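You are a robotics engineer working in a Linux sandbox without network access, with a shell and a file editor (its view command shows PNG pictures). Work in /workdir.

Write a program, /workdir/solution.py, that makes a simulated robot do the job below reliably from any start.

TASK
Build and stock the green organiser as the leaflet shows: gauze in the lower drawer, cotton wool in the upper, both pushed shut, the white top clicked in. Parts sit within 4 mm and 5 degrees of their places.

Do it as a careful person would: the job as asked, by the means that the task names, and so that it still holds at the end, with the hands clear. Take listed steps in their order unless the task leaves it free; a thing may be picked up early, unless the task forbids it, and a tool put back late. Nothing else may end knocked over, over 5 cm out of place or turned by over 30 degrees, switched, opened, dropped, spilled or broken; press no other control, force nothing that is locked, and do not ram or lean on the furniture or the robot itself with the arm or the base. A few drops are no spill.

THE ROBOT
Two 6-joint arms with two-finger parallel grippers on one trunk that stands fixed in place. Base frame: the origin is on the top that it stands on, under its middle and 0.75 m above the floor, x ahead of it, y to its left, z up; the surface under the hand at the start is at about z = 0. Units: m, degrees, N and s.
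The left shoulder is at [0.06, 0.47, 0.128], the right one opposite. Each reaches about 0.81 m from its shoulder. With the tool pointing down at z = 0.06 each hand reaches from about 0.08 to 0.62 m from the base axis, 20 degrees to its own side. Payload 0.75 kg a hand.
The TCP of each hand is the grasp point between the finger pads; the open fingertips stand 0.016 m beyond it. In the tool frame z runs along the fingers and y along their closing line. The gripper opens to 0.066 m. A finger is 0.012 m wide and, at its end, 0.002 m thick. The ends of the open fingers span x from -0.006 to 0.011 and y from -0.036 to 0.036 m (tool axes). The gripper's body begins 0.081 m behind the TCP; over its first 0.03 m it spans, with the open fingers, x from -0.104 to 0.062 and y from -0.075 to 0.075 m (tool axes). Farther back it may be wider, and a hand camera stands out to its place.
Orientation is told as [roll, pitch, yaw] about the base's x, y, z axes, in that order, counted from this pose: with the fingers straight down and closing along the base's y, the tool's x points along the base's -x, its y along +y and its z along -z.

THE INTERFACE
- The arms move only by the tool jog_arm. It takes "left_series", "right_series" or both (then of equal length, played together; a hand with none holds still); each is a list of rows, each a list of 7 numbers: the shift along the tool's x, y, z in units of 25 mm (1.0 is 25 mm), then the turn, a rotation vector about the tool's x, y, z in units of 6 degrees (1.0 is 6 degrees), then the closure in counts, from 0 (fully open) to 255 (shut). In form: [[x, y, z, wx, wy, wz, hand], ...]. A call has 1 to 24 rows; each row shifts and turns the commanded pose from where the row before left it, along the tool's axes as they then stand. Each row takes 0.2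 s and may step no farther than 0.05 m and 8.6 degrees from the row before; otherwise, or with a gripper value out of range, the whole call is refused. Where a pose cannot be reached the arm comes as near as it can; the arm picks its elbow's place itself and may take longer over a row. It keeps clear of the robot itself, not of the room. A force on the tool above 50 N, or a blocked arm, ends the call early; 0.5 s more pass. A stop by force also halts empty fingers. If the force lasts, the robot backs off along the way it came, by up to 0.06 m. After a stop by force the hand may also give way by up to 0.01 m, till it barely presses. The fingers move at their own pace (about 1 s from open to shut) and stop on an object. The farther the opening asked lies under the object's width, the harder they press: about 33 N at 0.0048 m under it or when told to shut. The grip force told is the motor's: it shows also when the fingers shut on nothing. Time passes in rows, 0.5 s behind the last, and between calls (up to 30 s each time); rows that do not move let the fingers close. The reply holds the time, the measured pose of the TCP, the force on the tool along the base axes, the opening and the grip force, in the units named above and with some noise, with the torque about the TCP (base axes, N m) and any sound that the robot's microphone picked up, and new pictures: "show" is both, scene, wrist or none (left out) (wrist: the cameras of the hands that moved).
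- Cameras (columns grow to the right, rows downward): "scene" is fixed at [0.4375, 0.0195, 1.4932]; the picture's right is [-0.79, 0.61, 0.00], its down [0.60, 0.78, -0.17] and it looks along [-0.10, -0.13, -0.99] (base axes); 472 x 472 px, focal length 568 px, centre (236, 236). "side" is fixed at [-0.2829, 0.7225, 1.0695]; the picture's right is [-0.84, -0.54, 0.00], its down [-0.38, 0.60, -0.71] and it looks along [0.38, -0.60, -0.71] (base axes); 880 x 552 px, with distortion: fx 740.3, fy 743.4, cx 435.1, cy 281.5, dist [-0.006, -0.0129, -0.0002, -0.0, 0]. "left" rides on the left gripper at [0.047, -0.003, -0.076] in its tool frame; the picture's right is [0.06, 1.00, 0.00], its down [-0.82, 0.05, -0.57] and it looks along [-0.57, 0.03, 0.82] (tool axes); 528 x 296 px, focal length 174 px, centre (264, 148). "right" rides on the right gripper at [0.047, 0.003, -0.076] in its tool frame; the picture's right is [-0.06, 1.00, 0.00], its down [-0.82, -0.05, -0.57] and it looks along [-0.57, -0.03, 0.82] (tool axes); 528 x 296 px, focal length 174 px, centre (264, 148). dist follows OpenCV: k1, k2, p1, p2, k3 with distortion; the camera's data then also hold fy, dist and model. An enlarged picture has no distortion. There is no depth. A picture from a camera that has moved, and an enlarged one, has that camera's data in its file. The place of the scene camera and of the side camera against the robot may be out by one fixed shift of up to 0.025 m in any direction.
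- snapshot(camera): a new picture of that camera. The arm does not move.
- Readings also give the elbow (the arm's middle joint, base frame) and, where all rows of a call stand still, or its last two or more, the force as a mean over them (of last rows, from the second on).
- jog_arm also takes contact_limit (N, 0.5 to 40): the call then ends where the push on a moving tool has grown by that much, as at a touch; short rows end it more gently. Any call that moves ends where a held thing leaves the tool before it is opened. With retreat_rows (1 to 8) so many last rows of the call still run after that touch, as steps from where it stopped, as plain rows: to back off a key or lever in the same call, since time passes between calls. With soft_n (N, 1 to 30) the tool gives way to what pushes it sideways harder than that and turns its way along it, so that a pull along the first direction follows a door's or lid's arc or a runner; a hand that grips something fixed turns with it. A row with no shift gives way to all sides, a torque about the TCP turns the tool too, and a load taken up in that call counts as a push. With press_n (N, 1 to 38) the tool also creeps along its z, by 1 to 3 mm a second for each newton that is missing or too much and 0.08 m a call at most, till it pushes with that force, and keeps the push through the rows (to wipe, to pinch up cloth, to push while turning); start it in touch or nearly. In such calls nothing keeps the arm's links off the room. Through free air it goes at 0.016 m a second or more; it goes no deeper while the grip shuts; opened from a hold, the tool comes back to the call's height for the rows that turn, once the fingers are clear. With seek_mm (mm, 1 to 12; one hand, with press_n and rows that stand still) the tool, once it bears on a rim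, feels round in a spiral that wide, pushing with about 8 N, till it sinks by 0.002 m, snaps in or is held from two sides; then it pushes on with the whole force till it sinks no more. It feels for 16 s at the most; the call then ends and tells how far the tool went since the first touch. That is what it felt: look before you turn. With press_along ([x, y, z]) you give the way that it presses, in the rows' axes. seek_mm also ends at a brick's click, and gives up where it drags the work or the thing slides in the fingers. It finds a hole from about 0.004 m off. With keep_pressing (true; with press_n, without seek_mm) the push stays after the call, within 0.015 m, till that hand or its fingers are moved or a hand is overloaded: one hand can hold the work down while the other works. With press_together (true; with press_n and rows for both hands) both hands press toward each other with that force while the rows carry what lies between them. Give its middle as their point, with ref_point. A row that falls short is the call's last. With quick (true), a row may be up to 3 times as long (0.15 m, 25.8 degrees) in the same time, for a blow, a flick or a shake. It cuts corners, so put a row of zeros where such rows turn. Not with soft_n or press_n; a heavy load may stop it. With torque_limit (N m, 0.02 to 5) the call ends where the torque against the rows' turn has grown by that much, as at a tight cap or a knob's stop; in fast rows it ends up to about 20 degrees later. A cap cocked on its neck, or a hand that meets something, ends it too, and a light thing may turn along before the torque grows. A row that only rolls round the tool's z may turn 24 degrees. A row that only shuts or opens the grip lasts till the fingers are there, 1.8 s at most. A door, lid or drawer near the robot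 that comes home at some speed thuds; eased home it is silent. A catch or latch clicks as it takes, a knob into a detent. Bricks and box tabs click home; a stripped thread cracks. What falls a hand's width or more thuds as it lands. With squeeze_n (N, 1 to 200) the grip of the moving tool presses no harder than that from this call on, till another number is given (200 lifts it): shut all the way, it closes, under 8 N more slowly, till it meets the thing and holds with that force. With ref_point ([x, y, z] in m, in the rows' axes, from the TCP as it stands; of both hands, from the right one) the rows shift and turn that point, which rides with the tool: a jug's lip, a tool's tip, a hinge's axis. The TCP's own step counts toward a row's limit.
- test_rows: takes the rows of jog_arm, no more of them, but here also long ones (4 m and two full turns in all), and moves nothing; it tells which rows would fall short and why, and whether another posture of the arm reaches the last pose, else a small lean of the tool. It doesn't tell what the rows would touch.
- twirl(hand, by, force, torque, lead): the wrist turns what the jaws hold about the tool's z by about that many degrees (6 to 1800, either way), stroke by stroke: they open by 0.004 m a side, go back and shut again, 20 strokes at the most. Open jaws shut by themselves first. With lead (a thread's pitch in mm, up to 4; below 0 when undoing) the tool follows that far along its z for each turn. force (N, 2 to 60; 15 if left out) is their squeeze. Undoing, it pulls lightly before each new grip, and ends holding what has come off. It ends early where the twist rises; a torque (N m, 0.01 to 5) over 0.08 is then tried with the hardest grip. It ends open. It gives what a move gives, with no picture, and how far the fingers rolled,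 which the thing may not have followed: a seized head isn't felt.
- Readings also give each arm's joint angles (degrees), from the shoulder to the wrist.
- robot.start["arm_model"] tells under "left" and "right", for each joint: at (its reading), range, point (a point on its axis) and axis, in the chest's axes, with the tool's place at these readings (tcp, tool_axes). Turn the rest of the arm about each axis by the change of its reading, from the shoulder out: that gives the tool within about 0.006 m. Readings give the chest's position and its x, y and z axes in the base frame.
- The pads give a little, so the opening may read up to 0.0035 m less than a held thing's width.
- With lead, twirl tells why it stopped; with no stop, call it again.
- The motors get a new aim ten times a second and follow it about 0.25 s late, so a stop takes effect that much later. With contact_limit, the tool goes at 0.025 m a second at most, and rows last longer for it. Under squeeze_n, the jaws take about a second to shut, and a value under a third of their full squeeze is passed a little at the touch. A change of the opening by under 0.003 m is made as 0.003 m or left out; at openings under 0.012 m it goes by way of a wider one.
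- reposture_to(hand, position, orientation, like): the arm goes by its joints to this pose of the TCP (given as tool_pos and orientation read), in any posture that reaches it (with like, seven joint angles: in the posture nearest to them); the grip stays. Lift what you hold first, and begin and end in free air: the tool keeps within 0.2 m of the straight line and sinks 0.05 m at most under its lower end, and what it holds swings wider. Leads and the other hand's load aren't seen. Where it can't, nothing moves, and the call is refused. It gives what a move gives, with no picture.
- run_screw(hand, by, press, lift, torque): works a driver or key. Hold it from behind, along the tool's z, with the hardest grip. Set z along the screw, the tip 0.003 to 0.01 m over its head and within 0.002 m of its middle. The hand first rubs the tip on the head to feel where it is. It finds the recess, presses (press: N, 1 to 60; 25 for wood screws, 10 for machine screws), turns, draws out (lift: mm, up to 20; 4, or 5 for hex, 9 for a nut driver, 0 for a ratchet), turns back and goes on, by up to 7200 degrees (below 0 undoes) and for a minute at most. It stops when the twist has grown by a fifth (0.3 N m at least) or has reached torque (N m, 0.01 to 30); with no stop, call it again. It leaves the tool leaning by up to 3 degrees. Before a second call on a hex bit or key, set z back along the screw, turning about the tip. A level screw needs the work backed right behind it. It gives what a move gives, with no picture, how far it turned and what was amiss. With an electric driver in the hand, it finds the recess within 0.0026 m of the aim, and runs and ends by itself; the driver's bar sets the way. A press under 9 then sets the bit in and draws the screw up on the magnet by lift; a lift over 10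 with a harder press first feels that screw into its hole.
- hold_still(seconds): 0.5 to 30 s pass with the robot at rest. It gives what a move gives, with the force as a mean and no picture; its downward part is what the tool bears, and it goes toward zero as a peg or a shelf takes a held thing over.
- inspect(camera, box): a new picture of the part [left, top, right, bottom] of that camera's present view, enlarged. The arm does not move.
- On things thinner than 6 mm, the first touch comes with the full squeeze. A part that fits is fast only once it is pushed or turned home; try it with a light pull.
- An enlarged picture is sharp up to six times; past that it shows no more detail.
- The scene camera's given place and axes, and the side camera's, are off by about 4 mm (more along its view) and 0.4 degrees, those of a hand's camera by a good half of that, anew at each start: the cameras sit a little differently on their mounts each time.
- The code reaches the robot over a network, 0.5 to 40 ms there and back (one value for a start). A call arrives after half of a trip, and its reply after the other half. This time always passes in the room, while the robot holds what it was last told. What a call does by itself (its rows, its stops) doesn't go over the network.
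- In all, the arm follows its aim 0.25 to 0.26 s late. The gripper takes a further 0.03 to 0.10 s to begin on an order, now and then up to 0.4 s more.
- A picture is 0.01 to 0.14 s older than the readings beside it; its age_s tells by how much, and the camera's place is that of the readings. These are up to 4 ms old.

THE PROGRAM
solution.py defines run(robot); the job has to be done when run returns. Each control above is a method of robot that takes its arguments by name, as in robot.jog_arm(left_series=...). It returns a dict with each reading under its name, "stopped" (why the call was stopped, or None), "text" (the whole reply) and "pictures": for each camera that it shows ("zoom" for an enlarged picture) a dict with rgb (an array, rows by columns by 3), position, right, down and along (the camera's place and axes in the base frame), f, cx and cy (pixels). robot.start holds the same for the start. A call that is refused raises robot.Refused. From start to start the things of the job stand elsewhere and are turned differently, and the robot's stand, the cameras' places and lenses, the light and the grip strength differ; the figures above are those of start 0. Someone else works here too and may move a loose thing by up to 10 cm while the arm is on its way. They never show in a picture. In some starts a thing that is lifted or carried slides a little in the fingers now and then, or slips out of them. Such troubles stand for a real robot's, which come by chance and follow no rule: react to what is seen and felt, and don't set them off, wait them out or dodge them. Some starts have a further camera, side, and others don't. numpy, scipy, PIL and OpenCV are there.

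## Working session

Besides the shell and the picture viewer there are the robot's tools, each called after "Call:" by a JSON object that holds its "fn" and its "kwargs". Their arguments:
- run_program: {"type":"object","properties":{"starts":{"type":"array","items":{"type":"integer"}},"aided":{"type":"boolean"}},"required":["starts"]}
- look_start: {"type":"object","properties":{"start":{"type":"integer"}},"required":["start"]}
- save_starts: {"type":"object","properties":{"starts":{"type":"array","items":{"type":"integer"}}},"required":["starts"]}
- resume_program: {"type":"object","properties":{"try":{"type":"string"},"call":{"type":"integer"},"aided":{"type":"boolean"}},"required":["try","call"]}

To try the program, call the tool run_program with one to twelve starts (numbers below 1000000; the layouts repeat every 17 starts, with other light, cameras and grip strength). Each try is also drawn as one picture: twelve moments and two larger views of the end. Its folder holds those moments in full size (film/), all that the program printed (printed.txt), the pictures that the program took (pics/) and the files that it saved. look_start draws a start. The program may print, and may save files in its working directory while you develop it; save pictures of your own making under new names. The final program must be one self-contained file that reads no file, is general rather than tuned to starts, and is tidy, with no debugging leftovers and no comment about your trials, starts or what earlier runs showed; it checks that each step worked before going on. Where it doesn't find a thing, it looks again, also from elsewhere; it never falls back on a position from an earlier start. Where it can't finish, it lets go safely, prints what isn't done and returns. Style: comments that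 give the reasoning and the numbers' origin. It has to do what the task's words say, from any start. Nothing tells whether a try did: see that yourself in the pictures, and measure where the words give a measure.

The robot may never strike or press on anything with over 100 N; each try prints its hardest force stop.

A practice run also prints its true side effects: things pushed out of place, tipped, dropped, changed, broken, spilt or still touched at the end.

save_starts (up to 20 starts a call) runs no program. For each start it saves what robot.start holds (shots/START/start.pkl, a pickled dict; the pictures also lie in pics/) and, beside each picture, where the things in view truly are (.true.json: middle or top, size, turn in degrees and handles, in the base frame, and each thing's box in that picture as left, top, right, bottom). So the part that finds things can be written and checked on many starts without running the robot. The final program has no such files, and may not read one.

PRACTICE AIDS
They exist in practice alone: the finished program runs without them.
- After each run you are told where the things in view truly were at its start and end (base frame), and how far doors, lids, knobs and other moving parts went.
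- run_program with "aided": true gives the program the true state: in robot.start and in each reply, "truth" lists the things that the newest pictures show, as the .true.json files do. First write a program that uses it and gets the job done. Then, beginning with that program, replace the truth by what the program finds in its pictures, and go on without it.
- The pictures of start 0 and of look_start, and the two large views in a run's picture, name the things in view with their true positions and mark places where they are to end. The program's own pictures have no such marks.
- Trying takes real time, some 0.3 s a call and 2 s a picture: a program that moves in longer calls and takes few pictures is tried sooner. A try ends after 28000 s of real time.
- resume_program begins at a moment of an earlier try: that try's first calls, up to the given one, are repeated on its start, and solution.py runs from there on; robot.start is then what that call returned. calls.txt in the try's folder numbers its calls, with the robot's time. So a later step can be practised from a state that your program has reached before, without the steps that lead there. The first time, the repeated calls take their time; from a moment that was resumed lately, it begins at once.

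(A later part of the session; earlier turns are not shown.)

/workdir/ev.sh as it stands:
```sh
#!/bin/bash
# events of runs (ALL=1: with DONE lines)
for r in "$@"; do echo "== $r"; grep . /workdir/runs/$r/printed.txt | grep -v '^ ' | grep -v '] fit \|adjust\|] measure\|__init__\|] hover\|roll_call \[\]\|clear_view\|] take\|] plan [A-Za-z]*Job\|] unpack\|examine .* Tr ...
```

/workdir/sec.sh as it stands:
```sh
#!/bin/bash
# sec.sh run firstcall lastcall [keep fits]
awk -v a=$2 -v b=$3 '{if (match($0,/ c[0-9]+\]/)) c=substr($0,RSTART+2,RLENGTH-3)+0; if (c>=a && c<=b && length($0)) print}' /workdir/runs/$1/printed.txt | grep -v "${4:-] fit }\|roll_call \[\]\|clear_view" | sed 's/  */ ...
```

Call:
{"fn": "run_program", "kwargs": {"starts": [170,171,173,174,175,177,178,179,181,182,184,185], "aided": true}}

```text
start 170: the program ran to its end; ended at 1174 s after 718 calls; force stops 0; side effects: none; picture: runs/030_start170/film.png
truly, at the start (base frame, m): green organiser shell middle [0.368, -0.09, 0.051], turned -82.0 degrees; tall long divider middle [0.323, -0.381, 0.042], turned -86.0 degrees; low long divider middle [0.268, -0.384, 0.03], turned -86.0 degrees; tall short divider middle [0.217, -0.455, 0.039], turned -86.0 degrees; low short divider middle [0.208, -0.317, 0.029], turned -86.0 degrees; low short divider middle [0.213, -0.386, 0.029], turned -86.0 degrees; surgical spirit bottle middle [0.205, -0.079, 0.056], turned 8.0 degrees; green drawer middle [0.243, 0.243, 0.029], turned -90.0 degrees; green drawer middle [0.167, 0.086, 0.029], turned -158.0 degrees; gauze pack middle [0.463, 0.121, 0.019], turned -155.0 degrees; folded cotton wool middle [0.453, 0.277, 0.021], turned 165.0 degrees; organiser top middle [0.434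, -0.492, 0.016], turned -6.0 degrees; divider board middle [0.328, -0.38, 0.01], turned -86.0 degrees; binder clip middle [0.243, -0.538, 0.398], turned -9.0 degrees; binder clip jaw middle [0.242, -0.545, 0.406], turned to -0.0 degrees (shut 0.0, open 40.0); makeup brush middle [0.538, -0.525, 0.407], turned 1.0 degrees
truly, at the end (base frame, m): green organiser shell middle [0.371, -0.09, 0.051], turned -81.0 degrees; tall long divider middle [0.397, -0.131, 0.036], turned -81.0 degrees; low long divider middle [0.355, -0.137, 0.025], turned 99.0 degrees; tall short divider middle [0.425, -0.127, 0.033], turned 9.0 degrees; low short divider middle [0.325, -0.117, 0.023], turned 9.0 degrees; low short divider middle [0.333, -0.166, 0.023], turned -171.0 degrees; surgical spirit bottle middle [0.432, -0.164, 0.059], turned -98.0 degrees; green drawer middle [0.352, -0.015, 0.068], turned -81.0 degrees; green drawer middle [0.352, -0.015, 0.023], turned -81.0 degrees; gauze pack middle [0.359, -0.015, 0.016], turned -81.0 degrees; folded cotton wool middle [0.361, -0.013, 0.063], turned -81.0 degrees; organiser top middle [0.36, -0.015, 0.103], turned 99.0 degrees; white plastic pouch middle [0.279, 0.393, 0.006]; clear tape middle [0.279, 0.326, 0.009]; drawer board middle [0.316, 0.181, 0.004], turned -90.0 degrees; upper organiser drawer middle [0.646, 0.141, 0.063], slid to -0.0 (shut 0.0, open 0.122)
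truly, parts that move: binder clip jaw turns from 0 (shut) to 40 (open) degrees: -0 at the start, -0 to -0 on the way, -0 at the end; upper organiser drawer slides from 0 (shut) to 122 (open) mm: -0 at the start, -0 to -0 on the way, -0 at the end; lower organiser drawer slides from 0 (shut) to 122 (open) mm: 1.4 at the start, 1.4 to 1.4 on the way, 1.4 at the end

start 171: the program ran to its end; ended at 1099 s after 650 calls; force stops 0; side effects: none; picture: runs/030_start171/film.png
truly, at the start (base frame, m): green organiser shell middle [0.387, -0.067, 0.049], turned -89.0 degrees; tall long divider middle [0.327, -0.334, 0.04], turned -90.0 degrees; low long divider middle [0.271, -0.334, 0.029], turned -90.0 degrees; tall short divider middle [0.216, -0.402, 0.037], turned -90.0 degrees; low short divider middle [0.215, -0.264, 0.027], turned -90.0 degrees; low short divider middle [0.216, -0.332, 0.027], turned -90.0 degrees; surgical spirit bottle middle [0.277, -0.481, 0.055], turned 156.0 degrees; green drawer middle [0.268, 0.237, 0.027], turned -91.0 degrees; green drawer middle [0.2, 0.066, 0.025], turned 13.0 degrees; gauze pack middle [0.514, 0.145, 0.017], turned -59.0 degrees; folded cotton wool middle [0.446, 0.326, 0.017], turned 2.0 degrees; organiser top middle [0.434, -0.397, 0.015], turned -160.0 degrees; binder clip middle [0.277, -0.483, 0.396], turned -9.0 degrees; binder clip jaw middle [0.276, -0.49, 0.404], turned to -0.0 degrees (shut 0.0, open 40.0); divider board middle [0.332, -0.333, 0.009], turned -90.0 degrees; muscle gel tube middle [0.338, -0.565, 0.443], turned -179.0 degrees
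truly, at the end (base frame, m): green organiser shell middle [0.39, -0.069, 0.049], turned -89.0 degrees; tall long divider middle [0.409, -0.114, 0.035], turned -89.0 degrees; low long divider middle [0.367, -0.115, 0.024], turned 91.0 degrees; tall short divider middle [0.438, -0.114, 0.032], turned 2.0 degrees; low short divider middle [0.34, -0.091, 0.022], turned -178.0 degrees; low short divider middle [0.341, -0.14, 0.022], turned 2.0 degrees; surgical spirit bottle middle [0.439, -0.152, 0.057], turned -128.0 degrees; green drawer middle [0.381, 0.005, 0.067], turned -89.0 degrees; green drawer middle [0.38, 0.007, 0.021], turned -89.0 degrees; gauze pack middle [0.387, 0.007, 0.014], turned -89.0 degrees; folded cotton wool middle [0.392, 0.005, 0.062], turned -89.0 degrees; organiser top middle [0.388, 0.006, 0.101], turned -89.0 degrees; divider board middle [0.331, -0.333, 0.009], turned -90.0 degrees; binder clip middle [0.277, -0.483, 0.396], turned -9.0 degrees; binder clip jaw middle [0.276, -0.49, 0.404], turned to -0.0 degrees (shut 0.0, open 40.0)
truly, parts that move: binder clip jaw turns from 0 (shut) to 40 (open) degrees: -0 at the start, -0 to -0 on the way, -0 at the end; upper organiser drawer slides from 0 (shut) to 121 (open) mm: -0 at the start, -0 to -0 on the way, -0 at the end; lower organiser drawer slides from 0 (shut) to 121 (open) mm: 1.4 at the start, 1.4 to 1.4 on the way, 1.4 at the end

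start 173: the program ran to its end; ended at 1281 s after 748 calls; force stops 0; side effects: none; picture: runs/030_start173/film.png
truly, at the start (base frame, m): green organiser shell middle [0.419, -0.051, 0.055], turned -88.0 degrees; tall long divider middle [0.364, -0.351, 0.045], turned -90.0 degrees; low long divider middle [0.301, -0.35, 0.033], turned -91.0 degrees; tall short divider middle [0.239, -0.425, 0.042], turned -91.0 degrees; low short divider middle [0.24, -0.272, 0.031], turned -91.0 degrees; low short divider middle [0.24, -0.348, 0.031], turned -91.0 degrees; surgical spirit bottle middle [0.362, -0.242, 0.07], turned 6.0 degrees; green drawer middle [0.261, 0.222, 0.03], turned 91.0 degrees; green drawer middle [0.206, -0.068, 0.021], turned 9.0 degrees; gauze pack middle [0.501, 0.169, 0.02], turned 59.0 degrees; folded cotton wool middle [0.498, 0.308, 0.022], turned 82.0 degrees; organiser top middle [0.482, -0.418, 0.017], turned 154.0 degrees; binder clip middle [0.311, -0.477, 0.396], turned -8.0 degrees; binder clip jaw middle [0.31, -0.483, 0.404], turned to -0.0 degrees (shut 0.0, open 40.0); drawer board middle [0.375, 0.241, 0.003], turned -87.0 degrees; divider board middle [0.368, -0.351, 0.011], turned -91.0 degrees
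truly, at the end (base frame, m): green organiser shell middle [0.424, -0.05, 0.055], turned -88.0 degrees; tall long divider middle [0.447, -0.099, 0.039], turned 92.0 degrees; low long divider middle [0.4, -0.101, 0.027], turned 92.0 degrees; tall short divider middle [0.479, -0.098, 0.036], turned 2.0 degrees; low short divider middle [0.369, -0.075, 0.024], turned 2.0 degrees; low short divider middle [0.372, -0.13, 0.024], turned 2.0 degrees; surgical spirit bottle middle [0.482, -0.142, 0.064], turned 67.0 degrees; green drawer middle [0.413, 0.033, 0.074], turned -88.0 degrees; green drawer middle [0.413, 0.033, 0.024], turned -88.0 degrees; gauze pack middle [0.419, 0.035, 0.016], turned 92.0 degrees; folded cotton wool middle [0.423, 0.035, 0.069], turned 93.0 degrees; organiser top middle [0.421, 0.034, 0.113], turned -88.0 degrees; white plastic pouch middle [0.319, 0.454, 0.005]; clear tape middle [0.321, 0.388, 0.008]; drawer board middle [0.375, 0.241, 0.003], turned -87.0 degrees; divider board middle [0.369, -0.351, 0.011], turned -90.0 degrees
truly, parts that move: binder clip jaw turns from 0 (shut) to 40 (open) degrees: -0 at the start, -0 to -0 on the way, -0 at the end; upper organiser drawer slides from 0 (shut) to 127 (open) mm: 0 at the start, 0 to 0 on the way, 0 at the end; lower organiser drawer slides from 0 (shut) to 127 (open) mm: 1.5 at the start, 1.5 to 1.5 on the way, 1.5 at the end

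start 174: the program ran to its end; ended at 1340 s after 735 calls; force stops 0; side effects: none; picture: runs/030_start174/film.png
truly, at the start (base frame, m): green organiser shell middle [0.36, -0.057, 0.05], turned -86.0 degrees; tall long divider middle [0.326, -0.351, 0.041], turned -86.0 degrees; low long divider middle [0.271, -0.355, 0.029], turned -86.0 degrees; tall short divider middle [0.22, -0.426, 0.038], turned -86.0 degrees; low short divider middle [0.21, -0.288, 0.028], turned -86.0 degrees; low short divider middle [0.215, -0.357, 0.028], turned -86.0 degrees; surgical spirit bottle middle [0.457, -0.243, 0.063], turned 3.0 degrees; green drawer middle [0.316, 0.279, 0.028], turned -93.0 degrees; green drawer middle [0.134, 0.017, 0.019], turned -22.0 degrees; gauze pack middle [0.494, 0.292, 0.018], turned 74.0 degrees; folded cotton wool middle [0.338, 0.153, 0.02], turned 163.0 degrees; organiser top middle [0.438, -0.367, 0.015], turned 78.0 degrees; drawer board middle [0.385, 0.218, 0.003], turned -93.0 degrees; binder clip middle [0.275, -0.498, 0.396], turned -10.0 degrees; binder clip jaw middle [0.273, -0.505, 0.404], turned to -0.0 degrees (shut 0.0, open 40.0); divider board middle [0.331, -0.351, 0.009], turned -86.0 degrees
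truly, at the end (base frame, m): green organiser shell middle [0.362, -0.056, 0.05], turned -85.0 degrees; tall long divider middle [0.384, -0.1, 0.035], turned 95.0 degrees; low long divider middle [0.342, -0.103, 0.024], turned -85.0 degrees; tall short divider middle [0.412, -0.098, 0.032], turned 5.0 degrees; low short divider middle [0.313, -0.081, 0.022], turned -175.0 degrees; low short divider middle [0.318, -0.131, 0.022], turned -175.0 degrees; surgical spirit bottle middle [0.417, -0.136, 0.058], turned 83.0 degrees; green drawer middle [0.348, 0.02, 0.067], turned -85.0 degrees; green drawer middle [0.346, 0.019, 0.022], turned -84.0 degrees; gauze pack middle [0.354, 0.016, 0.015], turned 94.0 degrees; folded cotton wool middle [0.355, 0.02, 0.062], turned -86.0 degrees; organiser top middle [0.355, 0.019, 0.102], turned -85.0 degrees; divider board middle [0.333, -0.351, 0.009], turned -86.0 degrees; drawer board middle [0.385, 0.218, 0.003], turned -93.0 degrees; clear tape middle [0.323, 0.365, 0.008]
truly, parts that move: binder clip jaw turns from 0 (shut) to 40 (open) degrees: -0 at the start, -0 to -0 on the way, -0 at the end; upper organiser drawer slides from 0 (shut) to 122 (open) mm: -0 at the start, -0 to -0 on the way, -0 at the end; lower organiser drawer slides from 0 (shut) to 122 (open) mm: 1.4 at the start, 1.4 to 1.4 on the way, 1.4 at the end

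start 175: the program ran to its end; ended at 1208 s after 753 calls; force stops 0; side effects: none; picture: runs/030_start175/film.png
truly, at the start (base frame, m): green organiser shell middle [0.432, -0.032, 0.043], turned -77.0 degrees; tall long divider middle [0.389, -0.321, 0.034], turned -77.0 degrees; low long divider middle [0.335, -0.334, 0.023], turned -77.0 degrees; tall short divider middle [0.295, -0.414, 0.031], turned -77.0 degrees; low short divider middle [0.263, -0.277, 0.021], turned -77.0 degrees; low short divider middle [0.279, -0.345, 0.021], turned -77.0 degrees; surgical spirit bottle middle [0.56, 0.076, 0.049], turned 80.0 degrees; green drawer middle [0.256, 0.239, 0.021], turned 49.0 degrees; green drawer middle [0.206, -0.031, 0.012], turned 30.0 degrees; gauze pack middle [0.456, 0.198, 0.011], turned 75.0 degrees; folded cotton wool middle [0.473, 0.375, 0.013], turned -156.0 degrees; organiser top middle [0.539, -0.392, 0.008], turned 16.0 degrees; divider board middle [0.394, -0.32, 0.002], turned -77.0 degrees; binder clip middle [0.353, -0.449, 0.389], turned -4.0 degrees; binder clip jaw middle [0.352, -0.456, 0.398], turned to -0.0 degrees (shut 0.0, open 40.0); drawer board middle [0.39, 0.26, -0.004], turned -81.0 degrees
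truly, at the end (base frame, m): green organiser shell middle [0.433, -0.035, 0.043], turned -77.0 degrees; tall long divider middle [0.463, -0.075, 0.028], turned 103.0 degrees; low long divider middle [0.42, -0.085, 0.017], turned 103.0 degrees; tall short divider middle [0.491, -0.068, 0.025], turned 13.0 degrees; low short divider middle [0.388, -0.067, 0.015], turned 13.0 degrees; low short divider middle [0.4, -0.116, 0.015], turned 13.0 degrees; surgical spirit bottle middle [0.501, -0.106, 0.051], turned -119.0 degrees; green drawer middle [0.408, 0.038, 0.061], turned -77.0 degrees; green drawer middle [0.408, 0.038, 0.015], turned -77.0 degrees; gauze pack middle [0.415, 0.039, 0.008], turned 103.0 degrees; folded cotton wool middle [0.414, 0.039, 0.056], turned 104.0 degrees; organiser top middle [0.416, 0.041, 0.096], turned 103.0 degrees
truly, parts that move: binder clip jaw turns from 0 (shut) to 40 (open) degrees: -0 at the start, -0 to -0 on the way, -0 at the end; upper organiser drawer slides from 0 (shut) to 128 (open) mm: 0 at the start, 0 to 0 on the way, 0 at the end; lower organiser drawer slides from 0 (shut) to 128 (open) mm: 1.5 at the start, 1.5 to 1.5 on the way, 1.5 at the end

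start 177: the program ran to its end; ended at 1474 s after 804 calls; force stops 0; side effects: none; picture: runs/030_start177/film.png
truly, at the start (base frame, m): green organiser shell middle [0.41, -0.037, 0.048], turned -95.0 degrees; tall long divider middle [0.362, -0.339, 0.039], turned -91.0 degrees; low long divider middle [0.305, -0.338, 0.027], turned -91.0 degrees; tall short divider middle [0.247, -0.407, 0.036], turned -91.0 degrees; low short divider middle [0.249, -0.265, 0.026], turned -91.0 degrees; low short divider middle [0.248, -0.335, 0.026], turned -91.0 degrees; surgical spirit bottle middle [0.129, -0.292, 0.054], turned -48.0 degrees; green drawer middle [0.327, 0.305, 0.025], turned -92.0 degrees; green drawer middle [0.268, 0.186, 0.025], turned -94.0 degrees; gauze pack middle [0.245, -0.025, 0.007], turned 21.0 degrees; folded cotton wool middle [0.52, 0.297, 0.016], turned 140.0 degrees; organiser top middle [0.464, -0.438, 0.013], turned -172.0 degrees; binder clip middle [0.28, -0.471, 0.394], turned -10.0 degrees; binder clip jaw middle [0.278, -0.478, 0.403], turned to -0.0 degrees (shut 0.0, open 40.0); white plastic pouch middle [0.318, 0.459, 0.002]; clear tape middle [0.318, 0.393, 0.005]
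truly, at the end (base frame, m): green organiser shell middle [0.401, -0.04, 0.048], turned -95.0 degrees; tall long divider middle [0.416, -0.087, 0.033], turned 85.0 degrees; low long divider middle [0.373, -0.083, 0.022], turned 85.0 degrees; tall short divider middle [0.445, -0.09, 0.03], turned -6.0 degrees; low short divider middle [0.348, -0.056, 0.02], turned 174.0 degrees; low short divider middle [0.343, -0.106, 0.02], turned 175.0 degrees; surgical spirit bottle middle [0.444, -0.129, 0.057], turned 127.0 degrees; green drawer middle [0.4, 0.038, 0.066], turned -95.0 degrees; green drawer middle [0.4, 0.038, 0.019], turned -95.0 degrees; gauze pack middle [0.408, 0.039, 0.012], turned -95.0 degrees; folded cotton wool middle [0.409, 0.037, 0.061], turned 84.0 degrees; organiser top middle [0.408, 0.038, 0.102], turned -95.0 degrees; clear tape middle [0.318, 0.393, 0.005]; drawer board middle [0.346, 0.243, 0.0], turned -94.0 degrees; white plastic pouch middle [0.318, 0.459, 0.002]; upper organiser drawer middle [0.684, 0.208, 0.06], slid to 0.0 (shut 0.0, open 0.123)
truly, parts that move: binder clip jaw turns from 0 (shut) to 40 (open) degrees: -0 at the start, -0 to -0 on the way, -0 at the end; upper organiser drawer slides from 0 (shut) to 123 (open) mm: 0 at the start, 0 to 0 on the way, 0 at the end; lower organiser drawer slides from 0 (shut) to 123 (open) mm: 1.4 at the start, 1.4 to 1.4 on the way, 1.4 at the end

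start 178: the program ran to its end; ended at 1202 s after 736 calls; force stops 0; side effects: none; picture: runs/030_start178/film.png
truly, at the start (base frame, m): green organiser shell middle [0.397, -0.074, 0.043], turned -90.0 degrees; tall long divider middle [0.324, -0.339, 0.034], turned -98.0 degrees; low long divider middle [0.268, -0.331, 0.024], turned -98.0 degrees; tall short divider middle [0.204, -0.389, 0.033], turned -98.0 degrees; low short divider middle [0.223, -0.253, 0.022], turned -98.0 degrees; low short divider middle [0.214, -0.321, 0.022], turned -98.0 degrees; surgical spirit bottle middle [0.373, -0.294, 0.057], turned 154.0 degrees; green drawer middle [0.263, 0.293, 0.02], turned 91.0 degrees; green drawer middle [0.153, 0.106, 0.018], turned -166.0 degrees; gauze pack middle [0.442, 0.167, 0.011], turned 92.0 degrees; folded cotton wool middle [0.514, 0.25, 0.013], turned -69.0 degrees; organiser top middle [0.413, -0.475, 0.007], turned -101.0 degrees; binder clip middle [0.279, -0.501, 0.39], turned -10.0 degrees; binder clip jaw middle [0.277, -0.508, 0.399], turned to -0.0 degrees (shut 0.0, open 40.0); divider board middle [0.327, -0.339, 0.004], turned -98.0 degrees; oil dropper bottle middle [0.408, -0.584, 0.423], turned -172.0 degrees
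truly, at the end (base frame, m): green organiser shell middle [0.399, -0.071, 0.043], turned -89.0 degrees; tall long divider middle [0.419, -0.115, 0.028], turned -89.0 degrees; low long divider middle [0.376, -0.116, 0.017], turned -89.0 degrees; tall short divider middle [0.447, -0.115, 0.025], turned 0.0 degrees; low short divider middle [0.349, -0.092, 0.015], turned 1.0 degrees; low short divider middle [0.35, -0.141, 0.015], turned -179.0 degrees; surgical spirit bottle middle [0.449, -0.152, 0.05], turned 155.0 degrees; green drawer middle [0.39, 0.004, 0.06], turned -89.0 degrees; green drawer middle [0.39, 0.006, 0.014], turned -89.0 degrees; gauze pack middle [0.397, 0.005, 0.008], turned 92.0 degrees; folded cotton wool middle [0.4, 0.006, 0.055], turned -88.0 degrees; organiser top middle [0.397, 0.005, 0.094], turned -89.0 degrees; clear tape middle [0.331, 0.362, 0.001]; white plastic pouch middle [0.332, 0.429, -0.002]; drawer board middle [0.352, 0.202, -0.004], turned -95.0 degrees; upper organiser drawer middle [0.694, 0.171, 0.055], slid to 0.0 (shut 0.0, open 0.123)
truly, parts that move: binder clip jaw turns from 0 (shut) to 40 (open) degrees: -0 at the start, -0 to -0 on the way, -0 at the end; upper organiser drawer slides from 0 (shut) to 123 (open) mm: 0 at the start, 0 to 0 on the way, 0 at the end; lower organiser drawer slides from 0 (shut) to 123 (open) mm: 1.4 at the start, 1.4 to 1.4 on the way, 1.4 at the end

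start 179: the program ran to its end; ended at 1134 s after 668 calls; force stops 0; side effects: none; picture: runs/030_start179/film.png
truly, at the start (base frame, m): green organiser shell middle [0.398, -0.109, 0.052], turned -99.0 degrees; tall long divider middle [0.325, -0.39, 0.043], turned -87.0 degrees; low long divider middle [0.269, -0.393, 0.031], turned -87.0 degrees; tall short divider middle [0.215, -0.466, 0.04], turned -87.0 degrees; low short divider middle [0.207, -0.324, 0.029], turned -87.0 degrees; low short divider middle [0.211, -0.395, 0.029], turned -87.0 degrees; surgical spirit bottle middle [0.59, 0.078, 0.058], turned 104.0 degrees; green drawer middle [0.346, 0.23, 0.029], turned -157.0 degrees; green drawer middle [0.153, -0.007, 0.02], turned 157.0 degrees; gauze pack middle [0.5, 0.16, 0.019], turned 76.0 degrees; folded cotton wool middle [0.547, 0.272, 0.021], turned -167.0 degrees; organiser top middle [0.417, -0.479, 0.017], turned -12.0 degrees; drawer board middle [0.391, 0.19, 0.004], turned -99.0 degrees; binder clip middle [0.257, -0.506, 0.397], turned -15.0 degrees; binder clip jaw middle [0.255, -0.513, 0.405], turned to -0.0 degrees (shut 0.0, open 40.0); divider board middle [0.331, -0.39, 0.011], turned -87.0 degrees
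truly, at the end (base frame, m): green organiser shell middle [0.347, -0.071, 0.052], turned -96.0 degrees; tall long divider middle [0.362, -0.12, 0.037], turned -96.0 degrees; low long divider middle [0.319, -0.115, 0.025], turned -96.0 degrees; tall short divider middle [0.391, -0.122, 0.034], turned -6.0 degrees; low short divider middle [0.293, -0.087, 0.024], turned -6.0 degrees; low short divider middle [0.289, -0.137, 0.024], turned -6.0 degrees; surgical spirit bottle middle [0.387, -0.161, 0.06], turned 46.0 degrees; green drawer middle [0.347, 0.007, 0.07], turned -96.0 degrees; green drawer middle [0.347, 0.007, 0.023], turned -96.0 degrees; gauze pack middle [0.353, 0.006, 0.016], turned 85.0 degrees; folded cotton wool middle [0.358, 0.006, 0.065], turned -95.0 degrees; organiser top middle [0.355, 0.007, 0.106], turned 84.0 degrees; clear tape middle [0.383, 0.349, 0.009]; white plastic pouch middle [0.39, 0.415, 0.006]; drawer board middle [0.391, 0.19, 0.004], turned -99.0 degrees; upper organiser drawer middle [0.729, 0.131, 0.066], slid to 0.0 (shut 0.0, open 0.129)
truly, parts that move: binder clip jaw turns from 0 (shut) to 40 (open) degrees: -0 at the start, -0 to -0 on the way, -0 at the end; upper organiser drawer slides from 0 (shut) to 129 (open) mm: 0 at the start, 0 to 0 on the way, 0 at the end; lower organiser drawer slides from 0 (shut) to 129 (open) mm: 1.5 at the start, 1.5 to 1.5 on the way, 1.5 at the end

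start 181: the program ran to its end; ended at 1165 s after 677 calls; force stops 0; side effects: none; picture: runs/030_start181/film.png
truly, at the start (base frame, m): green organiser shell middle [0.402, -0.09, 0.056], turned -93.0 degrees; tall long divider middle [0.329, -0.369, 0.046], turned -94.0 degrees; low long divider middle [0.267, -0.365, 0.033], turned -94.0 degrees; tall short divider middle [0.2, -0.436, 0.042], turned -94.0 degrees; low short divider middle [0.21, -0.283, 0.031], turned -94.0 degrees; low short divider middle [0.205, -0.359, 0.031], turned -94.0 degrees; surgical spirit bottle middle [0.477, -0.271, 0.071], turned -85.0 degrees; green drawer middle [0.283, 0.257, 0.03], turned -97.0 degrees; green drawer middle [0.269, 0.141, 0.03], turned -97.0 degrees; gauze pack middle [0.499, 0.121, 0.019], turned 12.0 degrees; folded cotton wool middle [0.529, 0.273, 0.021], turned -2.0 degrees; organiser top middle [0.449, -0.407, 0.018], turned 31.0 degrees; binder clip middle [0.268, -0.512, 0.398], turned -13.0 degrees; binder clip jaw middle [0.266, -0.519, 0.406], turned to -0.0 degrees (shut 0.0, open 40.0); white plastic pouch middle [0.356, 0.415, 0.006]; divider board middle [0.333, -0.369, 0.011], turned -94.0 degrees
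truly, at the end (base frame, m): green organiser shell middle [0.405, -0.093, 0.056], turned -92.0 degrees; tall long divider middle [0.424, -0.144, 0.039], turned -93.0 degrees; low long divider middle [0.377, -0.141, 0.027], turned -92.0 degrees; tall short divider middle [0.455, -0.145, 0.036], turned -3.0 degrees; low short divider middle [0.349, -0.113, 0.025], turned 178.0 degrees; low short divider middle [0.347, -0.168, 0.025], turned -2.0 degrees; surgical spirit bottle middle [0.453, -0.187, 0.065], turned -24.0 degrees; green drawer middle [0.4, -0.01, 0.075], turned -92.0 degrees; green drawer middle [0.4, -0.01, 0.024], turned -92.0 degrees; gauze pack middle [0.405, -0.009, 0.017], turned 88.0 degrees; folded cotton wool middle [0.409, -0.009, 0.069], turned 88.0 degrees; organiser top middle [0.409, -0.009, 0.113], turned 87.0 degrees; white plastic pouch middle [0.356, 0.415, 0.006]; clear tape middle [0.352, 0.349, 0.008]; drawer board middle [0.354, 0.189, 0.004], turned -97.0 degrees; binder clip middle [0.268, -0.512, 0.398], turned -13.0 degrees
truly, parts that move: binder clip jaw turns from 0 (shut) to 40 (open) degrees: -0 at the start, -0 to -0 on the way, -0 at the end; upper organiser drawer slides from 0 (shut) to 121 (open) mm: -0 at the start, -0 to -0 on the way, -0 at the end; lower organiser drawer slides from 0 (shut) to 121 (open) mm: 1.4 at the start, 1.4 to 1.4 on the way, 1.4 at the end

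start 182: the program ran to its end; ended at 1373 s after 783 calls; force stops 0; side effects: none; picture: runs/030_start182/film.png
truly, at the start (base frame, m): green organiser shell middle [0.408, -0.106, 0.049], turned -104.0 degrees; tall long divider middle [0.346, -0.375, 0.04], turned -97.0 degrees; low long divider middle [0.292, -0.368, 0.029], turned -97.0 degrees; tall short divider middle [0.228, -0.428, 0.037], turned -97.0 degrees; low short divider middle [0.245, -0.292, 0.027], turned -97.0 degrees; low short divider middle [0.237, -0.36, 0.027], turned -97.0 degrees; surgical spirit bottle middle [0.196, -0.024, 0.054], turned -29.0 degrees; green drawer middle [0.282, 0.255, 0.027], turned -94.0 degrees; green drawer middle [0.171, 0.136, 0.026], turned 80.0 degrees; gauze pack middle [0.525, 0.095, 0.016], turned 127.0 degrees; folded cotton wool middle [0.529, 0.26, 0.019], turned 60.0 degrees; organiser top middle [0.054, -0.22, 0.006], turned 174.0 degrees; binder clip middle [0.26, -0.51, 0.396], turned -13.0 degrees; drawer board middle [0.355, 0.185, 0.002], turned -94.0 degrees; divider board middle [0.351, -0.376, 0.009], turned -97.0 degrees; makeup brush middle [0.555, -0.516, 0.403], turned -3.0 degrees
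truly, at the end (base frame, m): green organiser shell middle [0.388, -0.109, 0.049], turned -104.0 degrees; tall long divider middle [0.395, -0.157, 0.034], turned -104.0 degrees; low long divider middle [0.354, -0.147, 0.023], turned -104.0 degrees; tall short divider middle [0.422, -0.164, 0.031], turned -15.0 degrees; low short divider middle [0.334, -0.116, 0.021], turned -14.0 degrees; low short divider middle [0.322, -0.164, 0.021], turned -14.0 degrees; surgical spirit bottle middle [0.412, -0.202, 0.057], turned -119.0 degrees; green drawer middle [0.399, -0.034, 0.066], turned -105.0 degrees; green drawer middle [0.399, -0.033, 0.021], turned -104.0 degrees; gauze pack middle [0.402, -0.036, 0.014], turned 76.0 degrees; folded cotton wool middle [0.407, -0.035, 0.061], turned 76.0 degrees; organiser top middle [0.406, -0.036, 0.102], turned -104.0 degrees; clear tape middle [0.351, 0.349, 0.007]; white plastic pouch middle [0.355, 0.416, 0.004]; drawer board middle [0.355, 0.185, 0.002], turned -94.0 degrees; upper organiser drawer middle [0.705, 0.143, 0.062], slid to -0.0 (shut 0.0, open 0.124)
truly, parts that move: upper organiser drawer slides from 0 (shut) to 124 (open) mm: -0 at the start, -0 to -0 on the way, -0 at the end; lower organiser drawer slides from 0 (shut) to 124 (open) mm: 1.4 at the start, 1.4 to 1.4 on the way, 1.4 at the end

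start 184: the program ran to its end; ended at 1254 s after 705 calls; force stops 0; side effects: none; picture: runs/030_start184/film.png
truly, at the start (base frame, m): green organiser shell middle [0.381, -0.144, 0.053], turned -92.0 degrees; tall long divider middle [0.336, -0.455, 0.043], turned -103.0 degrees; low long divider middle [0.281, -0.442, 0.032], turned -103.0 degrees; tall short divider middle [0.208, -0.497, 0.04], turned -103.0 degrees; low short divider middle [0.242, -0.358, 0.03], turned -103.0 degrees; low short divider middle [0.226, -0.427, 0.03], turned -103.0 degrees; surgical spirit bottle middle [0.224, -0.243, 0.058], turned 149.0 degrees; green drawer middle [0.314, 0.217, 0.03], turned -92.0 degrees; green drawer middle [0.187, 0.062, 0.028], turned -54.0 degrees; gauze pack middle [0.541, 0.093, 0.02], turned 134.0 degrees; folded cotton wool middle [0.522, 0.219, 0.022], turned 89.0 degrees; organiser top middle [0.425, -0.45, 0.017], turned -30.0 degrees; binder clip middle [0.276, -0.567, 0.399], turned -12.0 degrees; binder clip jaw middle [0.274, -0.574, 0.407], turned to -0.0 degrees (shut 0.0, open 40.0); muscle gel tube middle [0.333, -0.651, 0.451], turned 178.0 degrees; oil dropper bottle middle [0.403, -0.654, 0.43], turned -174.0 degrees
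truly, at the end (base frame, m): green organiser shell middle [0.384, -0.145, 0.053], turned -93.0 degrees; tall long divider middle [0.401, -0.192, 0.037], turned 87.0 degrees; low long divider middle [0.358, -0.191, 0.026], turned -93.0 degrees; tall short divider middle [0.43, -0.194, 0.035], turned -3.0 degrees; low short divider middle [0.332, -0.164, 0.024], turned -3.0 degrees; low short divider middle [0.329, -0.215, 0.024], turned 177.0 degrees; surgical spirit bottle middle [0.429, -0.233, 0.061], turned 4.0 degrees; green drawer middle [0.38, -0.067, 0.07], turned -93.0 degrees; green drawer middle [0.379, -0.068, 0.023], turned -93.0 degrees; gauze pack middle [0.387, -0.068, 0.016], turned 87.0 degrees; folded cotton wool middle [0.386, -0.066, 0.065], turned 87.0 degrees; organiser top middle [0.388, -0.067, 0.106], turned 87.0 degrees; clear tape middle [0.352, 0.294, 0.009]; drawer board middle [0.388, 0.152, 0.005], turned -92.0 degrees; white plastic pouch middle [0.355, 0.361, 0.006]; divider board middle [0.34, -0.456, 0.011], turned -104.0 degrees
truly, parts that move: binder clip jaw turns from 0 (shut) to 40 (open) degrees: -0 at the start, -0 to -0 on the way, -0 at the end; upper organiser drawer slides from 0 (shut) to 127 (open) mm: 0 at the start, 0 to 0 on the way, 0 at the end; lower organiser drawer slides from 0 (shut) to 127 (open) mm: 1.5 at the start, 1.5 to 1.5 on the way, 1.5 at the end

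start 185: the program ran to its end; ended at 1303 s after 815 calls; force stops 0; side effects: none; picture: runs/030_start185/film.png
truly, at the start (base frame, m): green organiser shell middle [0.386, -0.1, 0.051], turned -85.0 degrees; tall long divider middle [0.396, -0.393, 0.041], turned -86.0 degrees; low long divider middle [0.334, -0.398, 0.029], turned -86.0 degrees; tall short divider middle [0.278, -0.477, 0.038], turned -86.0 degrees; low short divider middle [0.267, -0.325, 0.027], turned -86.0 degrees; low short divider middle [0.273, -0.4, 0.027], turned -86.0 degrees; surgical spirit bottle middle [0.211, -0.363, 0.057], turned 41.0 degrees; green drawer middle [0.167, 0.205, 0.026], turned 148.0 degrees; green drawer middle [0.177, 0.023, 0.023], turned 85.0 degrees; gauze pack middle [0.537, 0.068, 0.011], turned -38.0 degrees; folded cotton wool middle [0.387, 0.096, 0.018], turned 144.0 degrees; organiser top middle [0.508, -0.366, 0.013], turned 14.0 degrees; white plastic pouch middle [0.293, 0.401, 0.001]; glue stick middle [0.308, -0.613, 0.432], turned -175.0 degrees; muscle gel tube middle [0.388, -0.607, 0.444], turned -175.0 degrees; oil dropper bottle middle [0.458, -0.601, 0.425], turned -167.0 degrees
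truly, at the end (base frame, m): green organiser shell middle [0.351, -0.125, 0.051], turned -85.0 degrees; tall long divider middle [0.376, -0.172, 0.035], turned 95.0 degrees; low long divider middle [0.33, -0.177, 0.023], turned -85.0 degrees; tall short divider middle [0.408, -0.169, 0.032], turned 5.0 degrees; low short divider middle [0.298, -0.153, 0.021], turned -174.0 degrees; low short divider middle [0.303, -0.207, 0.021], turned -175.0 degrees; surgical spirit bottle middle [0.413, -0.213, 0.06], turned -176.0 degrees; green drawer middle [0.335, -0.044, 0.07], turned -85.0 degrees; green drawer middle [0.334, -0.043, 0.02], turned -85.0 degrees; gauze pack middle [0.344, -0.043, 0.012], turned -85.0 degrees; folded cotton wool middle [0.347, -0.043, 0.065], turned -84.0 degrees; organiser top middle [0.343, -0.042, 0.108], turned 95.0 degrees; white plastic pouch middle [0.293, 0.401, 0.001]; clear tape middle [0.297, 0.334, 0.004]; drawer board middle [0.333, 0.177, 0.0], turned -85.0 degrees
truly, parts that move: upper organiser drawer slides from 0 (shut) to 130 (open) mm: 0 at the start, 0 to 0 on the way, 0 at the end; lower organiser drawer slides from 0 (shut) to 130 (open) mm: 1.5 at the start, 1.5 to 1.5 on the way, 1.5 at the end
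```

```bash
cd /workdir; W=230 ./ev.sh $(ls runs | grep ^030) | grep -v '^$' | grep -v 'get_bearings\|] end\|organiser is built\|plan SetAside\|STOPPED' | sed 's/; the commanded pose.*//'
```

```text
== 030_start170
[1054s c344] do DONE SetAside bottle 43.4s
[1900s c708] SOUND heard: snap
[1942s c717] VERDICT tld(-1,0,1;0) lld(-1,0,1;0) lsd(-1,0,1;0) lsd(-1,1,1;0) tsd(0,0,1;0) gd(-1,0,1;0) gd(-1,0,1;0) gau(0,1,1;0) fol(-2,3,2;0) spi(-1,1,1) ot(0,1,0;0)
== 030_start171
[1880s c640] SOUND heard: snap
[1899s c649] VERDICT tld(0,-1,0;0) lld(1,0,0;0) lsd(1,-1,0;1) lsd(0,-1,0;1) tsd(1,0,0;1) gd(-1,-1,0;0) gd(1,0,1;0) gau(0,0,1;0) fol(2,5,1;0) spi(1,0,0) ot(1,-1,0;0)
== 030_start173
[494s c81] examine top False at [31. 41.4 1.22] err 4.9s
[496s c82] examine top False at [31.4 41.2 1.22] err 1.8s
[499s c83] examine top False at [28. 45. 1.22] err 2.6s
upper drawer: the upper drawer is not where it was
[1349s c454] examine upper drawer False at [26.3 22.06 2.91] err 5.6s
[2142s c736] SOUND heard: snap
[2167s c747] VERDICT tld(0,0,1;0) lld(0,0,1;0) lsd(0,0,1;0) lsd(0,1,1;0) tsd(0,0,1;0) gd(1,0,1;0) gd(1,0,0;0) gau(-1,-1,1;0) fol(-1,3,1;1) spi(2,2,1) ot(0,0,1;0)
== 030_start174
[2248s c724] SOUND heard: snap
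[2272s c734] VERDICT tld(0,-1,1;0) lld(0,0,1;0) lsd(0,-1,1;0) lsd(1,0,1;0) tsd(1,-2,1;0) gd(0,-2,1;1) gd(-1,0,0;0) gau(4,0,1;-1) fol(0,1,1;-1) spi(1,0,1) ot(1,0,1;0)
== 030_start175
upper drawer: the upper drawer is not where it was
[1314s c433] examine upper drawer False at [25.62 23.75 2. ] err 5.4s
[1680s c571] do DONE SetAside bottle 42.6s
[2091s c743] SOUND heard: snap
[2112s c752] VERDICT tld(0,1,1;0) lld(0,0,1;0) lsd(0,0,1;0) lsd(0,0,1;0) tsd(-1,0,1;0) gd(0,0,1;0) gd(0,0,2;0) gau(1,0,2;0) fol(1,-1,2;1) spi(0,2,1) ot(-1,1,2;0)
== 030_start177
tall short divider: the tall short divider is not where it was
[939s c287] examine tall short divider False at [24.16 -40.77 3.34] err 4.1s
[1103s c354] do DONE SetAside gauze 41.1s
lower drawer: the lower drawer is not where it was
[1129s c365] examine lower drawer False at [26.43 18.58 2.4 ] err 6.1s
top: the top is not where it was
[1973s c666] examine top False at [45.84 -43.81 1.2 ] err 3.4s
top: the right arm was stopped in row 4 (right hand): the arm was blocked (forearm on something outside)
top: the right arm was stopped in row 5 (right hand): the held thing left the tool
[2199s c737] do DONE SetAside top 300.7s
[2320s c795] SOUND heard: snap
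[2337s c803] VERDICT tld(-1,-1,1;0) lld(-1,0,1;0) lsd(0,0,1;-1) lsd(-1,-1,1;0) tsd(0,-1,1;-1) gd(0,0,1;0) gd(0,0,1;0) gau(-2,1,2;0) fol(0,3,1;-1) spi(0,2,1) ot(-1,0,1;0)
== 030_start178
[2071s c725] SOUND heard: snap
[2098s c735] VERDICT tld(-1,0,1;0) lld(0,0,1;0) lsd(0,-1,1;0) lsd(-1,0,1;0) tsd(0,0,1;-1) gd(-2,0,1;0) gd(0,0,1;0) gau(0,1,1;1) fol(-1,4,2;1) spi(-1,1,1) ot(0,-1,0;0)
== 030_start179
[436s c77] examine shell False at [40.21 -10.6 5.29] err 10.3s
[2040s c657] SOUND heard: snap
[2067s c667] VERDICT tld(0,0,1;0) lld(0,1,1;0) lsd(1,0,1;0) lsd(-1,1,1;0) tsd(-1,0,1;0) gd(1,0,1;0) gd(1,0,0;0) gau(1,-1,1;1) fol(1,4,1;1) spi(-1,0,1) ot(0,0,0;0)
== 030_start181
[2051s c666] SOUND heard: snap
[2077s c676] VERDICT tld(0,-1,1;-1) lld(-1,0,1;0) lsd(-1,0,1;0) lsd(-1,0,1;0) tsd(0,-1,1;-1) gd(1,0,1;0) gd(1,0,1;0) gau(0,-1,1;0) fol(0,3,2;0) spi(0,-2,1) ot(0,1,1;-1)
== 030_start182
[1283s c351] plan ShiftShell shell right cost [3.49]
[1300s c353] plan ShiftShell shell right cost [3.49]
[1344s c378] do DONE ShiftShell shell 61.0s
[1402s c397] do DONE SetAside bottle 40.6s
lower drawer: the lower drawer is not where it was
[1436s c408] examine lower drawer False at [16.68 13.82 2.5 ] err 4.5s
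[2273s c772] SOUND heard: snap
[2295s c782] VERDICT tld(0,-1,1;0) lld(0,0,1;0) lsd(0,-1,1;0) lsd(0,-1,1;0) tsd(0,-1,1;-1) gd(-1,0,1;0) gd(0,0,1;-1) gau(1,-3,2;0) fol(-1,2,2;0) spi(2,-2,1) ot(0,0,2;0)
== 030_start184
[1301s c398] do DONE SetAside gauze 49.1s
gauze: the gauze is not where it was
[1331s c409] examine gauze False at [20.21 -6.01 1.15] err 2.9s
[2169s c695] SOUND heard: snap
[2195s c704] VERDICT tld(-1,0,1;0) lld(1,1,1;0) lsd(1,1,1;0) lsd(0,0,1;0) tsd(0,-1,1;0) gd(2,-1,1;0) gd(1,0,1;0) gau(1,0,2;0) fol(-1,-1,2;0) spi(0,0,1) ot(0,0,1;0)
== 030_start185
[1387s c517] plan ShiftShell shell right cost [2.01]
[1399s c519] plan ShiftShell shell right cost [2.01]
[1440s c540] do DONE ShiftShell shell 53.2s
[1520s c571] SOUND heard: thud
[2119s c804] SOUND heard: snap
[2145s c814] VERDICT tld(-1,0,1;0) lld(0,0,1;0) lsd(1,0,1;1) lsd(1,0,1;0) tsd(-1,0,1;0) gd(0,-2,1;0) gd(1,-1,1;0) gau(1,2,2;0) fol(1,5,2;1) spi(2,2,1) ot(0,-1,1;0)
```

```bash
cd /workdir && for r in $(ls runs | grep '^030\|^027'); do echo "== $r"; awk '/plan StockJob cotton/{p=1} p&&/plan Stock|measure|take/{print} /DONE StockJob cotton/{p=0}' runs/$r/printed.txt | sed 's/cam \[[^]]*\]//; s/  */ /g; s/\[ /[/g; s/^\[[^]]*\] //; s/ z \[0.*shell.*//; s/ end .*//; s/plan StockJob cotton wool//' | awk '/cost/{a=$0} /take/{t=$3} /measure/{m2=m1; m1=$0} END{print a, t; print "   ", m2, "||", m1}' | cut -c1-230; done
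```

```text
== 027_start155
 left cost [3.8] at [-0. -5.47 24.87] z [0. 0.34 -0.94] x [-0. 0.94 0.34] 0.037,
    STOPPED stopped in row 3 (left hand): the held thing left the tool; the commanded pose is now the measured one || cotton wool: the left arm was stopped in row 3 (left hand): the held thing left the tool; the commanded pose is 
== 027_start156
 left cost [3.32] at [0. 2.78 26.71] z [-0. -0.17 -0.98] x [-0. 0.98 -0.17] 0.0423,
    measure [-74.67 0.19 101.63 -0.98 0.25 -179.84] ERR [-0.63 -3.76 8.3 ] yaw 0.2 tilt 1 || measure [-74.01 -1.45 53.65 -1.43 -2.52 -0.26] ERR [-0.52 -3.25 3.87] yaw -0.2 tilt 0
== 027_start157
 left cost [2.86] at [-0. -2.78 25.64] z [0. 0.17 -0.98] x [-0. 0.98 0.17] 0.0365,
    measure [-74.63 -2.04 101.16 0.13 0.21 -0.31] ERR [-0.1 -0.1 6.27] yaw -0.3 tilt 1 || measure [-75.41 -0.88 51.57 -0.59 0.22 -0.7 ] ERR [-0.96 0.24 1.53] yaw -0.7 tilt 0
== 027_start159
 left cost [3.61] at [0. 8. 24.56] z [-0. -0.5 -0.87] x [-0. 0.87 -0.5 ] 0.039,
    measure [-74.72 -0.27 105.52 -0.09 0.12 -179.86] ERR [1.06 -5.64 7.68] yaw 0.1 tilt 2 || measure [-74.59 0.09 53.23 -0.16 -0.06 -0.19] ERR [0.27 -4.11 2.74] yaw -0.2 tilt 0
== 027_start163
 left cost [3.15] at [-0. -5.47 24.86] z [0. 0.34 -0.94] x [-0. -0.94 -0.34] 0.0423,
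    measure [-73.86 -2. 102.21 0.13 0.01 -0.39] ERR [-0.1 -2.68 6.66] yaw -0.4 tilt 1 || measure [-73.04 1.62 50.65 0.47 0.61 -0.09] ERR [-1.21 -1.27 0.21] yaw -0.1 tilt 0
== 027_start164
 left cost [3.76] at [0. 5.47 25.95] z [-0. -0.34 -0.94] x [-0. -0.94 0.34] 0.0456,
    measure [-74.52 -0.38 105.39 0.82 0.03 179.76] ERR [0.91 2.03 10.08] yaw -0.2 tilt 4 || measure [-75.29 -4.04 50.7 0.03 -0.34 -0.24] ERR [0.79 -1.07 0.27] yaw -0.2 tilt 0
== 027_start166
 left cost [3.41] at [-0. -5.47 25.33] z [0. 0.34 -0.94] x [-0. -0.94 -0.34] 0.0419,
    measure [-75.44 -0.29 104.09 0.29 0.1 0.33] ERR [-0.56 -2.75 7.17] yaw 0.3 tilt 0 || measure [-73.97 -1.54 52.98 -1.41 0.08 -0.82] ERR [0.27 -2.5 2.7 ] yaw -0.8 tilt 0
== 027_start167
 
     || 
== 027_start168
 left cost [3.82] at [0. 5.47 25.79] z [-0. -0.34 -0.94] x [-0. -0.94 0.34] 0.0423,
    measure [-76.66 -1.26 106.08 0.21 -0.19 -179.76] ERR [0.99 1.6 6.97] yaw 0.2 tilt 2 || measure [-75.3 -2.66 52.7 0.53 -0.26 -0.87] ERR [0.49 0.03 1.51] yaw 0.1 tilt 0
== 027_start169
 left cost [3.44] at [-0. -5.47 26.06] z [0. 0.34 -0.94] x [-0. -0.94 -0.34] 0.0486,
    measure [-74.13 -0.45 105.14 -0.3 -0.1 -0.08] ERR [0.74 -2.49 3.08] yaw -0.1 tilt 2 || measure [-74.86 -0.72 52.63 -1.63 -0.44 -0.55] ERR [0.68 -1.94 2.17] yaw -0.5 tilt 0
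== 030_start170
 left cost [3.34] at [-0. -2.78 25.58] z [0. 0.17 -0.98] x [-0. -0.98 -0.17] 0.0337,
    measure [-74.66 0.41 104.49 0.44 0.43 0.41] ERR [0.39 -3.32 9.97] yaw -0.6 tilt 3 || measure [-73.91 -2.61 55.04 0.87 -1.46 0.12] ERR [1.05 -4.5 4.68] yaw -0.9 tilt 0
== 030_start171
 left cost [3.31] at [-0. -5.47 24.88] z [0. 0.34 -0.94] x [-0. -0.94 -0.34] 0.0352,
    measure [-73.84 -0.89 105.18 -0.1 -0.08 0.23] ERR [-0.34 -5.19 7.92] yaw 0.2 tilt 1 || measure [-73.49 -0.71 53.74 -0.03 0.35 -0.71] ERR [-0.88 -4. 3.49] yaw -0.7 tilt 0
== 030_start173
 left cost [3.33] at [0. 5.47 25.95] z [-0. -0.34 -0.94] x [-0. 0.94 -0.34] 0.0434,
    measure [-74.09 -1.91 104.48 0.15 0.53 -179.56] ERR [0.3 -3.17 4.01] yaw 0.4 tilt 3 || measure [-74.51 -0.79 52.83 -1.58 -0.12 -0.43] ERR [0.82 -1.51 2.67] yaw -1.4 tilt 0
== 030_start174
 left cost [2.72] at [0. 0. 25.9] z [0. 0. -1.] x [-0. -1. 0.] 0.0338,
    measure [-74.39 -0.13 102.37 0.05 0.01 -0.08] ERR [-0.12 -1.78 8.74] yaw 0.9 tilt 2 || measure [-73.26 -3.11 54.69 1.07 -2.28 -0.22] ERR [1.65 -4.14 4.85] yaw -0.2 tilt 0
== 030_start175
 left cost [3.17] at [-0. -2.78 25.76] z [0. 0.17 -0.98] x [-0. 0.98 0.17] 0.0439,
    measure [-76.41 -0.94 101.8 0.12 0.22 0.02] ERR [0.13 4.32 4.35] yaw -1.0 tilt 3 || measure [-74.19 -2.68 51.67 -1. -1.67 0.23] ERR [-0.59 0.27 0.42] yaw -0.8 tilt 0
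== 030_start177
 left cost [3.12] at [0. 5.47 25.18] z [-0. -0.34 -0.94] x [-0. -0.94 0.34] 0.0355,
    measure [-75.16 -1.18 102.5 -0. 0.34 -179.55] ERR [0.57 -3.36 9.69] yaw 0.4 tilt 2 || measure [-72.37 -0.36 50.71 1.87 -0.56 -0.36] ERR [1.3 -2.03 0.3 ] yaw 0.6 tilt 0
== 030_start178
 left cost [3.35] at [0. 2.78 25.58] z [-0. -0.17 -0.98] x [-0. 0.98 -0.17] 0.0373,
    measure [-75.99 1.19 105.65 -0.24 0.62 -179.91] ERR [-0.26 -2.87 9.16] yaw 0.1 tilt 3 || measure [-73.87 -1.1 54.29 0.73 -1.5 0.15] ERR [1.55 -3.27 3.92] yaw -0.9 tilt 0
== 030_start179
 left cost [2.84] at [-0. -2.78 25.86] z [0. 0.17 -0.98] x [-0. -0.98 -0.17] 0.0403,
    measure [-75.47 0.38 103.89 0.02 0.05 0.31] ERR [-0.21 -2.39 5.7 ] yaw -0.7 tilt 3 || measure [-73.85 0.15 54.1 -0.65 -0.12 0.11] ERR [0.46 -2.6 3.61] yaw -0.9 tilt 0
== 030_start181
 left cost [3.78] at [0. 5.47 25.92] z [-0. -0.34 -0.94] x [-0. -0.94 0.34] 0.0395,
    measure [-74.82 -1.74 102.6 0.72 -0.81 179.91] ERR [0.88 -2.11 8.52] yaw 0.9 tilt 1 || measure [-75.99 -1.21 50.5 -0.24 -0.82 -0.2 ] ERR [-0.69 -2.34 -0.17] yaw -0.2 tilt 0
== 030_start182
 left cost [3.72] at [0. 5.47 24.95] z [-0. -0.34 -0.94] x [-0. 0.94 -0.34] 0.0313,
    measure [-73.64 -0.29 105.01 0.39 -0.06 179.86] ERR [-0.61 -3.27 7.62] yaw 0.9 tilt 3 || measure [-74.6 -1.96 53.04 -1.47 -0.19 -0.81] ERR [-0.23 -2.24 3.26] yaw 0.2 tilt 0
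== 030_start184
 left cost [5.67] at [0. 29.02 24.01] z [-0. -0.5 -0.87] x [-0. -0.87 0.5 ] 0.0464,
    measure [-75.18 -0.1 103.21 0.02 0.16 179.89] ERR [0.18 -1.94 7.57] yaw 0.9 tilt 3 || measure [-75.08 -2.88 51.46 0.49 2.82 -0.13] ERR [0.68 -1. 1.16] yaw -0.1 tilt 0
== 030_start185
 left cost [3.85] at [-0. -5.47 25.76] z [0. 0.34 -0.94] x [-0. -0.94 -0.34] 0.0409,
    measure [-74.79 -1.69 103.62 -0.02 -0.07 -0.19] ERR [1.04 -4.21 7.84] yaw -0.2 tilt 2 || measure [-73.18 0.19 53.52 -0.62 -0.36 0.34] ERR [0.69 -2.81 2.2 ] yaw -0.7 tilt 0
```

```bash
cd /workdir && W=180 ./sec.sh 030_start177 655 740 | grep -v '^$' | sed 's/; the commanded pose.*//' | head -40; grep -n "leant\|hardest press" runs/030_start177/replies.txt | awk -F: '{print $2 $3}' | uniq -c; grep -h "hardest press" runs/030_*/replies.txt runs/027_*/replies.txt | sort | uniq -c
```

```text
[1899s c655] plan SetAside top right cost [5.55] at [43.1 58.08 23.82] z [-0. -0.83 -0.56] x [-0. 0.56 -0.83] end [56.86 -201.35 -0.08] 14.6s
[1945s c657] plan SetAside top right cost [5.14] at [43.1 58.08 23.82] z [-0. -0.83 -0.56] x [-0. 0.56 -0.83] end [56.86 -201.35 -0.08] 26.8s
top: the top is not where it was
[1973s c666] examine top False at [45.84 -43.81 1.2 ] err
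[2015s c677] examine top True at [46.6 -43.8 0.88] err [-5. 2. -2.]
[2032s c677] plan SetAside top right cost [9.75] at [-31.73 0. 25.27] z [0.73 0. -0.68] x [-0.68 0. -0.73] end [18.92 -204.84 0.13] 17.0s
[2057s c690] STOPPED stopped in row 4 (right hand): the arm was blocked (forearm on something outside)
top: the right arm was stopped in row 4 (right hand): the arm was blocked (forearm on something outside)
[2073s c694] plan SetAside top right cost [13.5] at [44.32 58.51 22.99] z [-0.1 -0.87 -0.49] x [-0.18 0.5 -0.85] end [20.66 -223.81 0.12] 11.4s
[2111s c708] STOPPED stopped in row 5 (right hand): the held thing left the tool
top: the right arm was stopped in row 5 (right hand): the held thing left the tool
[2136s c717] examine top True at [45.79 -43.46 1.1 ] err [-5. 19. -1.] 20.6s
[2149s c717] plan SetAside top right cost [13.98] at [43.79 58.08 23.78] z [-0.06 -0.83 -0.56] x [-0.09 0.56 -0.82] end [20.66 -223.81 0.12] 13.3s
[2180s c730] take ('width', 0.0019, 29.0) 30.3s
[2199s c737] do DONE SetAside top 300.7s
[2201s c737] plan TopJob top left cost [1.51] at [1.33 0. 22.56] z [-0.24 0. -0.97] x [0.97 0. -0.24] end [-74.35 0. 94.6 ]
      1 the right forearm leant on something, up to 61 N
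      1 hardest press of base, trunk or arm so far 60 N
      1 the right forearm leant on something, up to 23 N
     80 hardest press of base, trunk or arm so far 60 N
     81 hardest press of base, trunk or arm so far: 60 N
```

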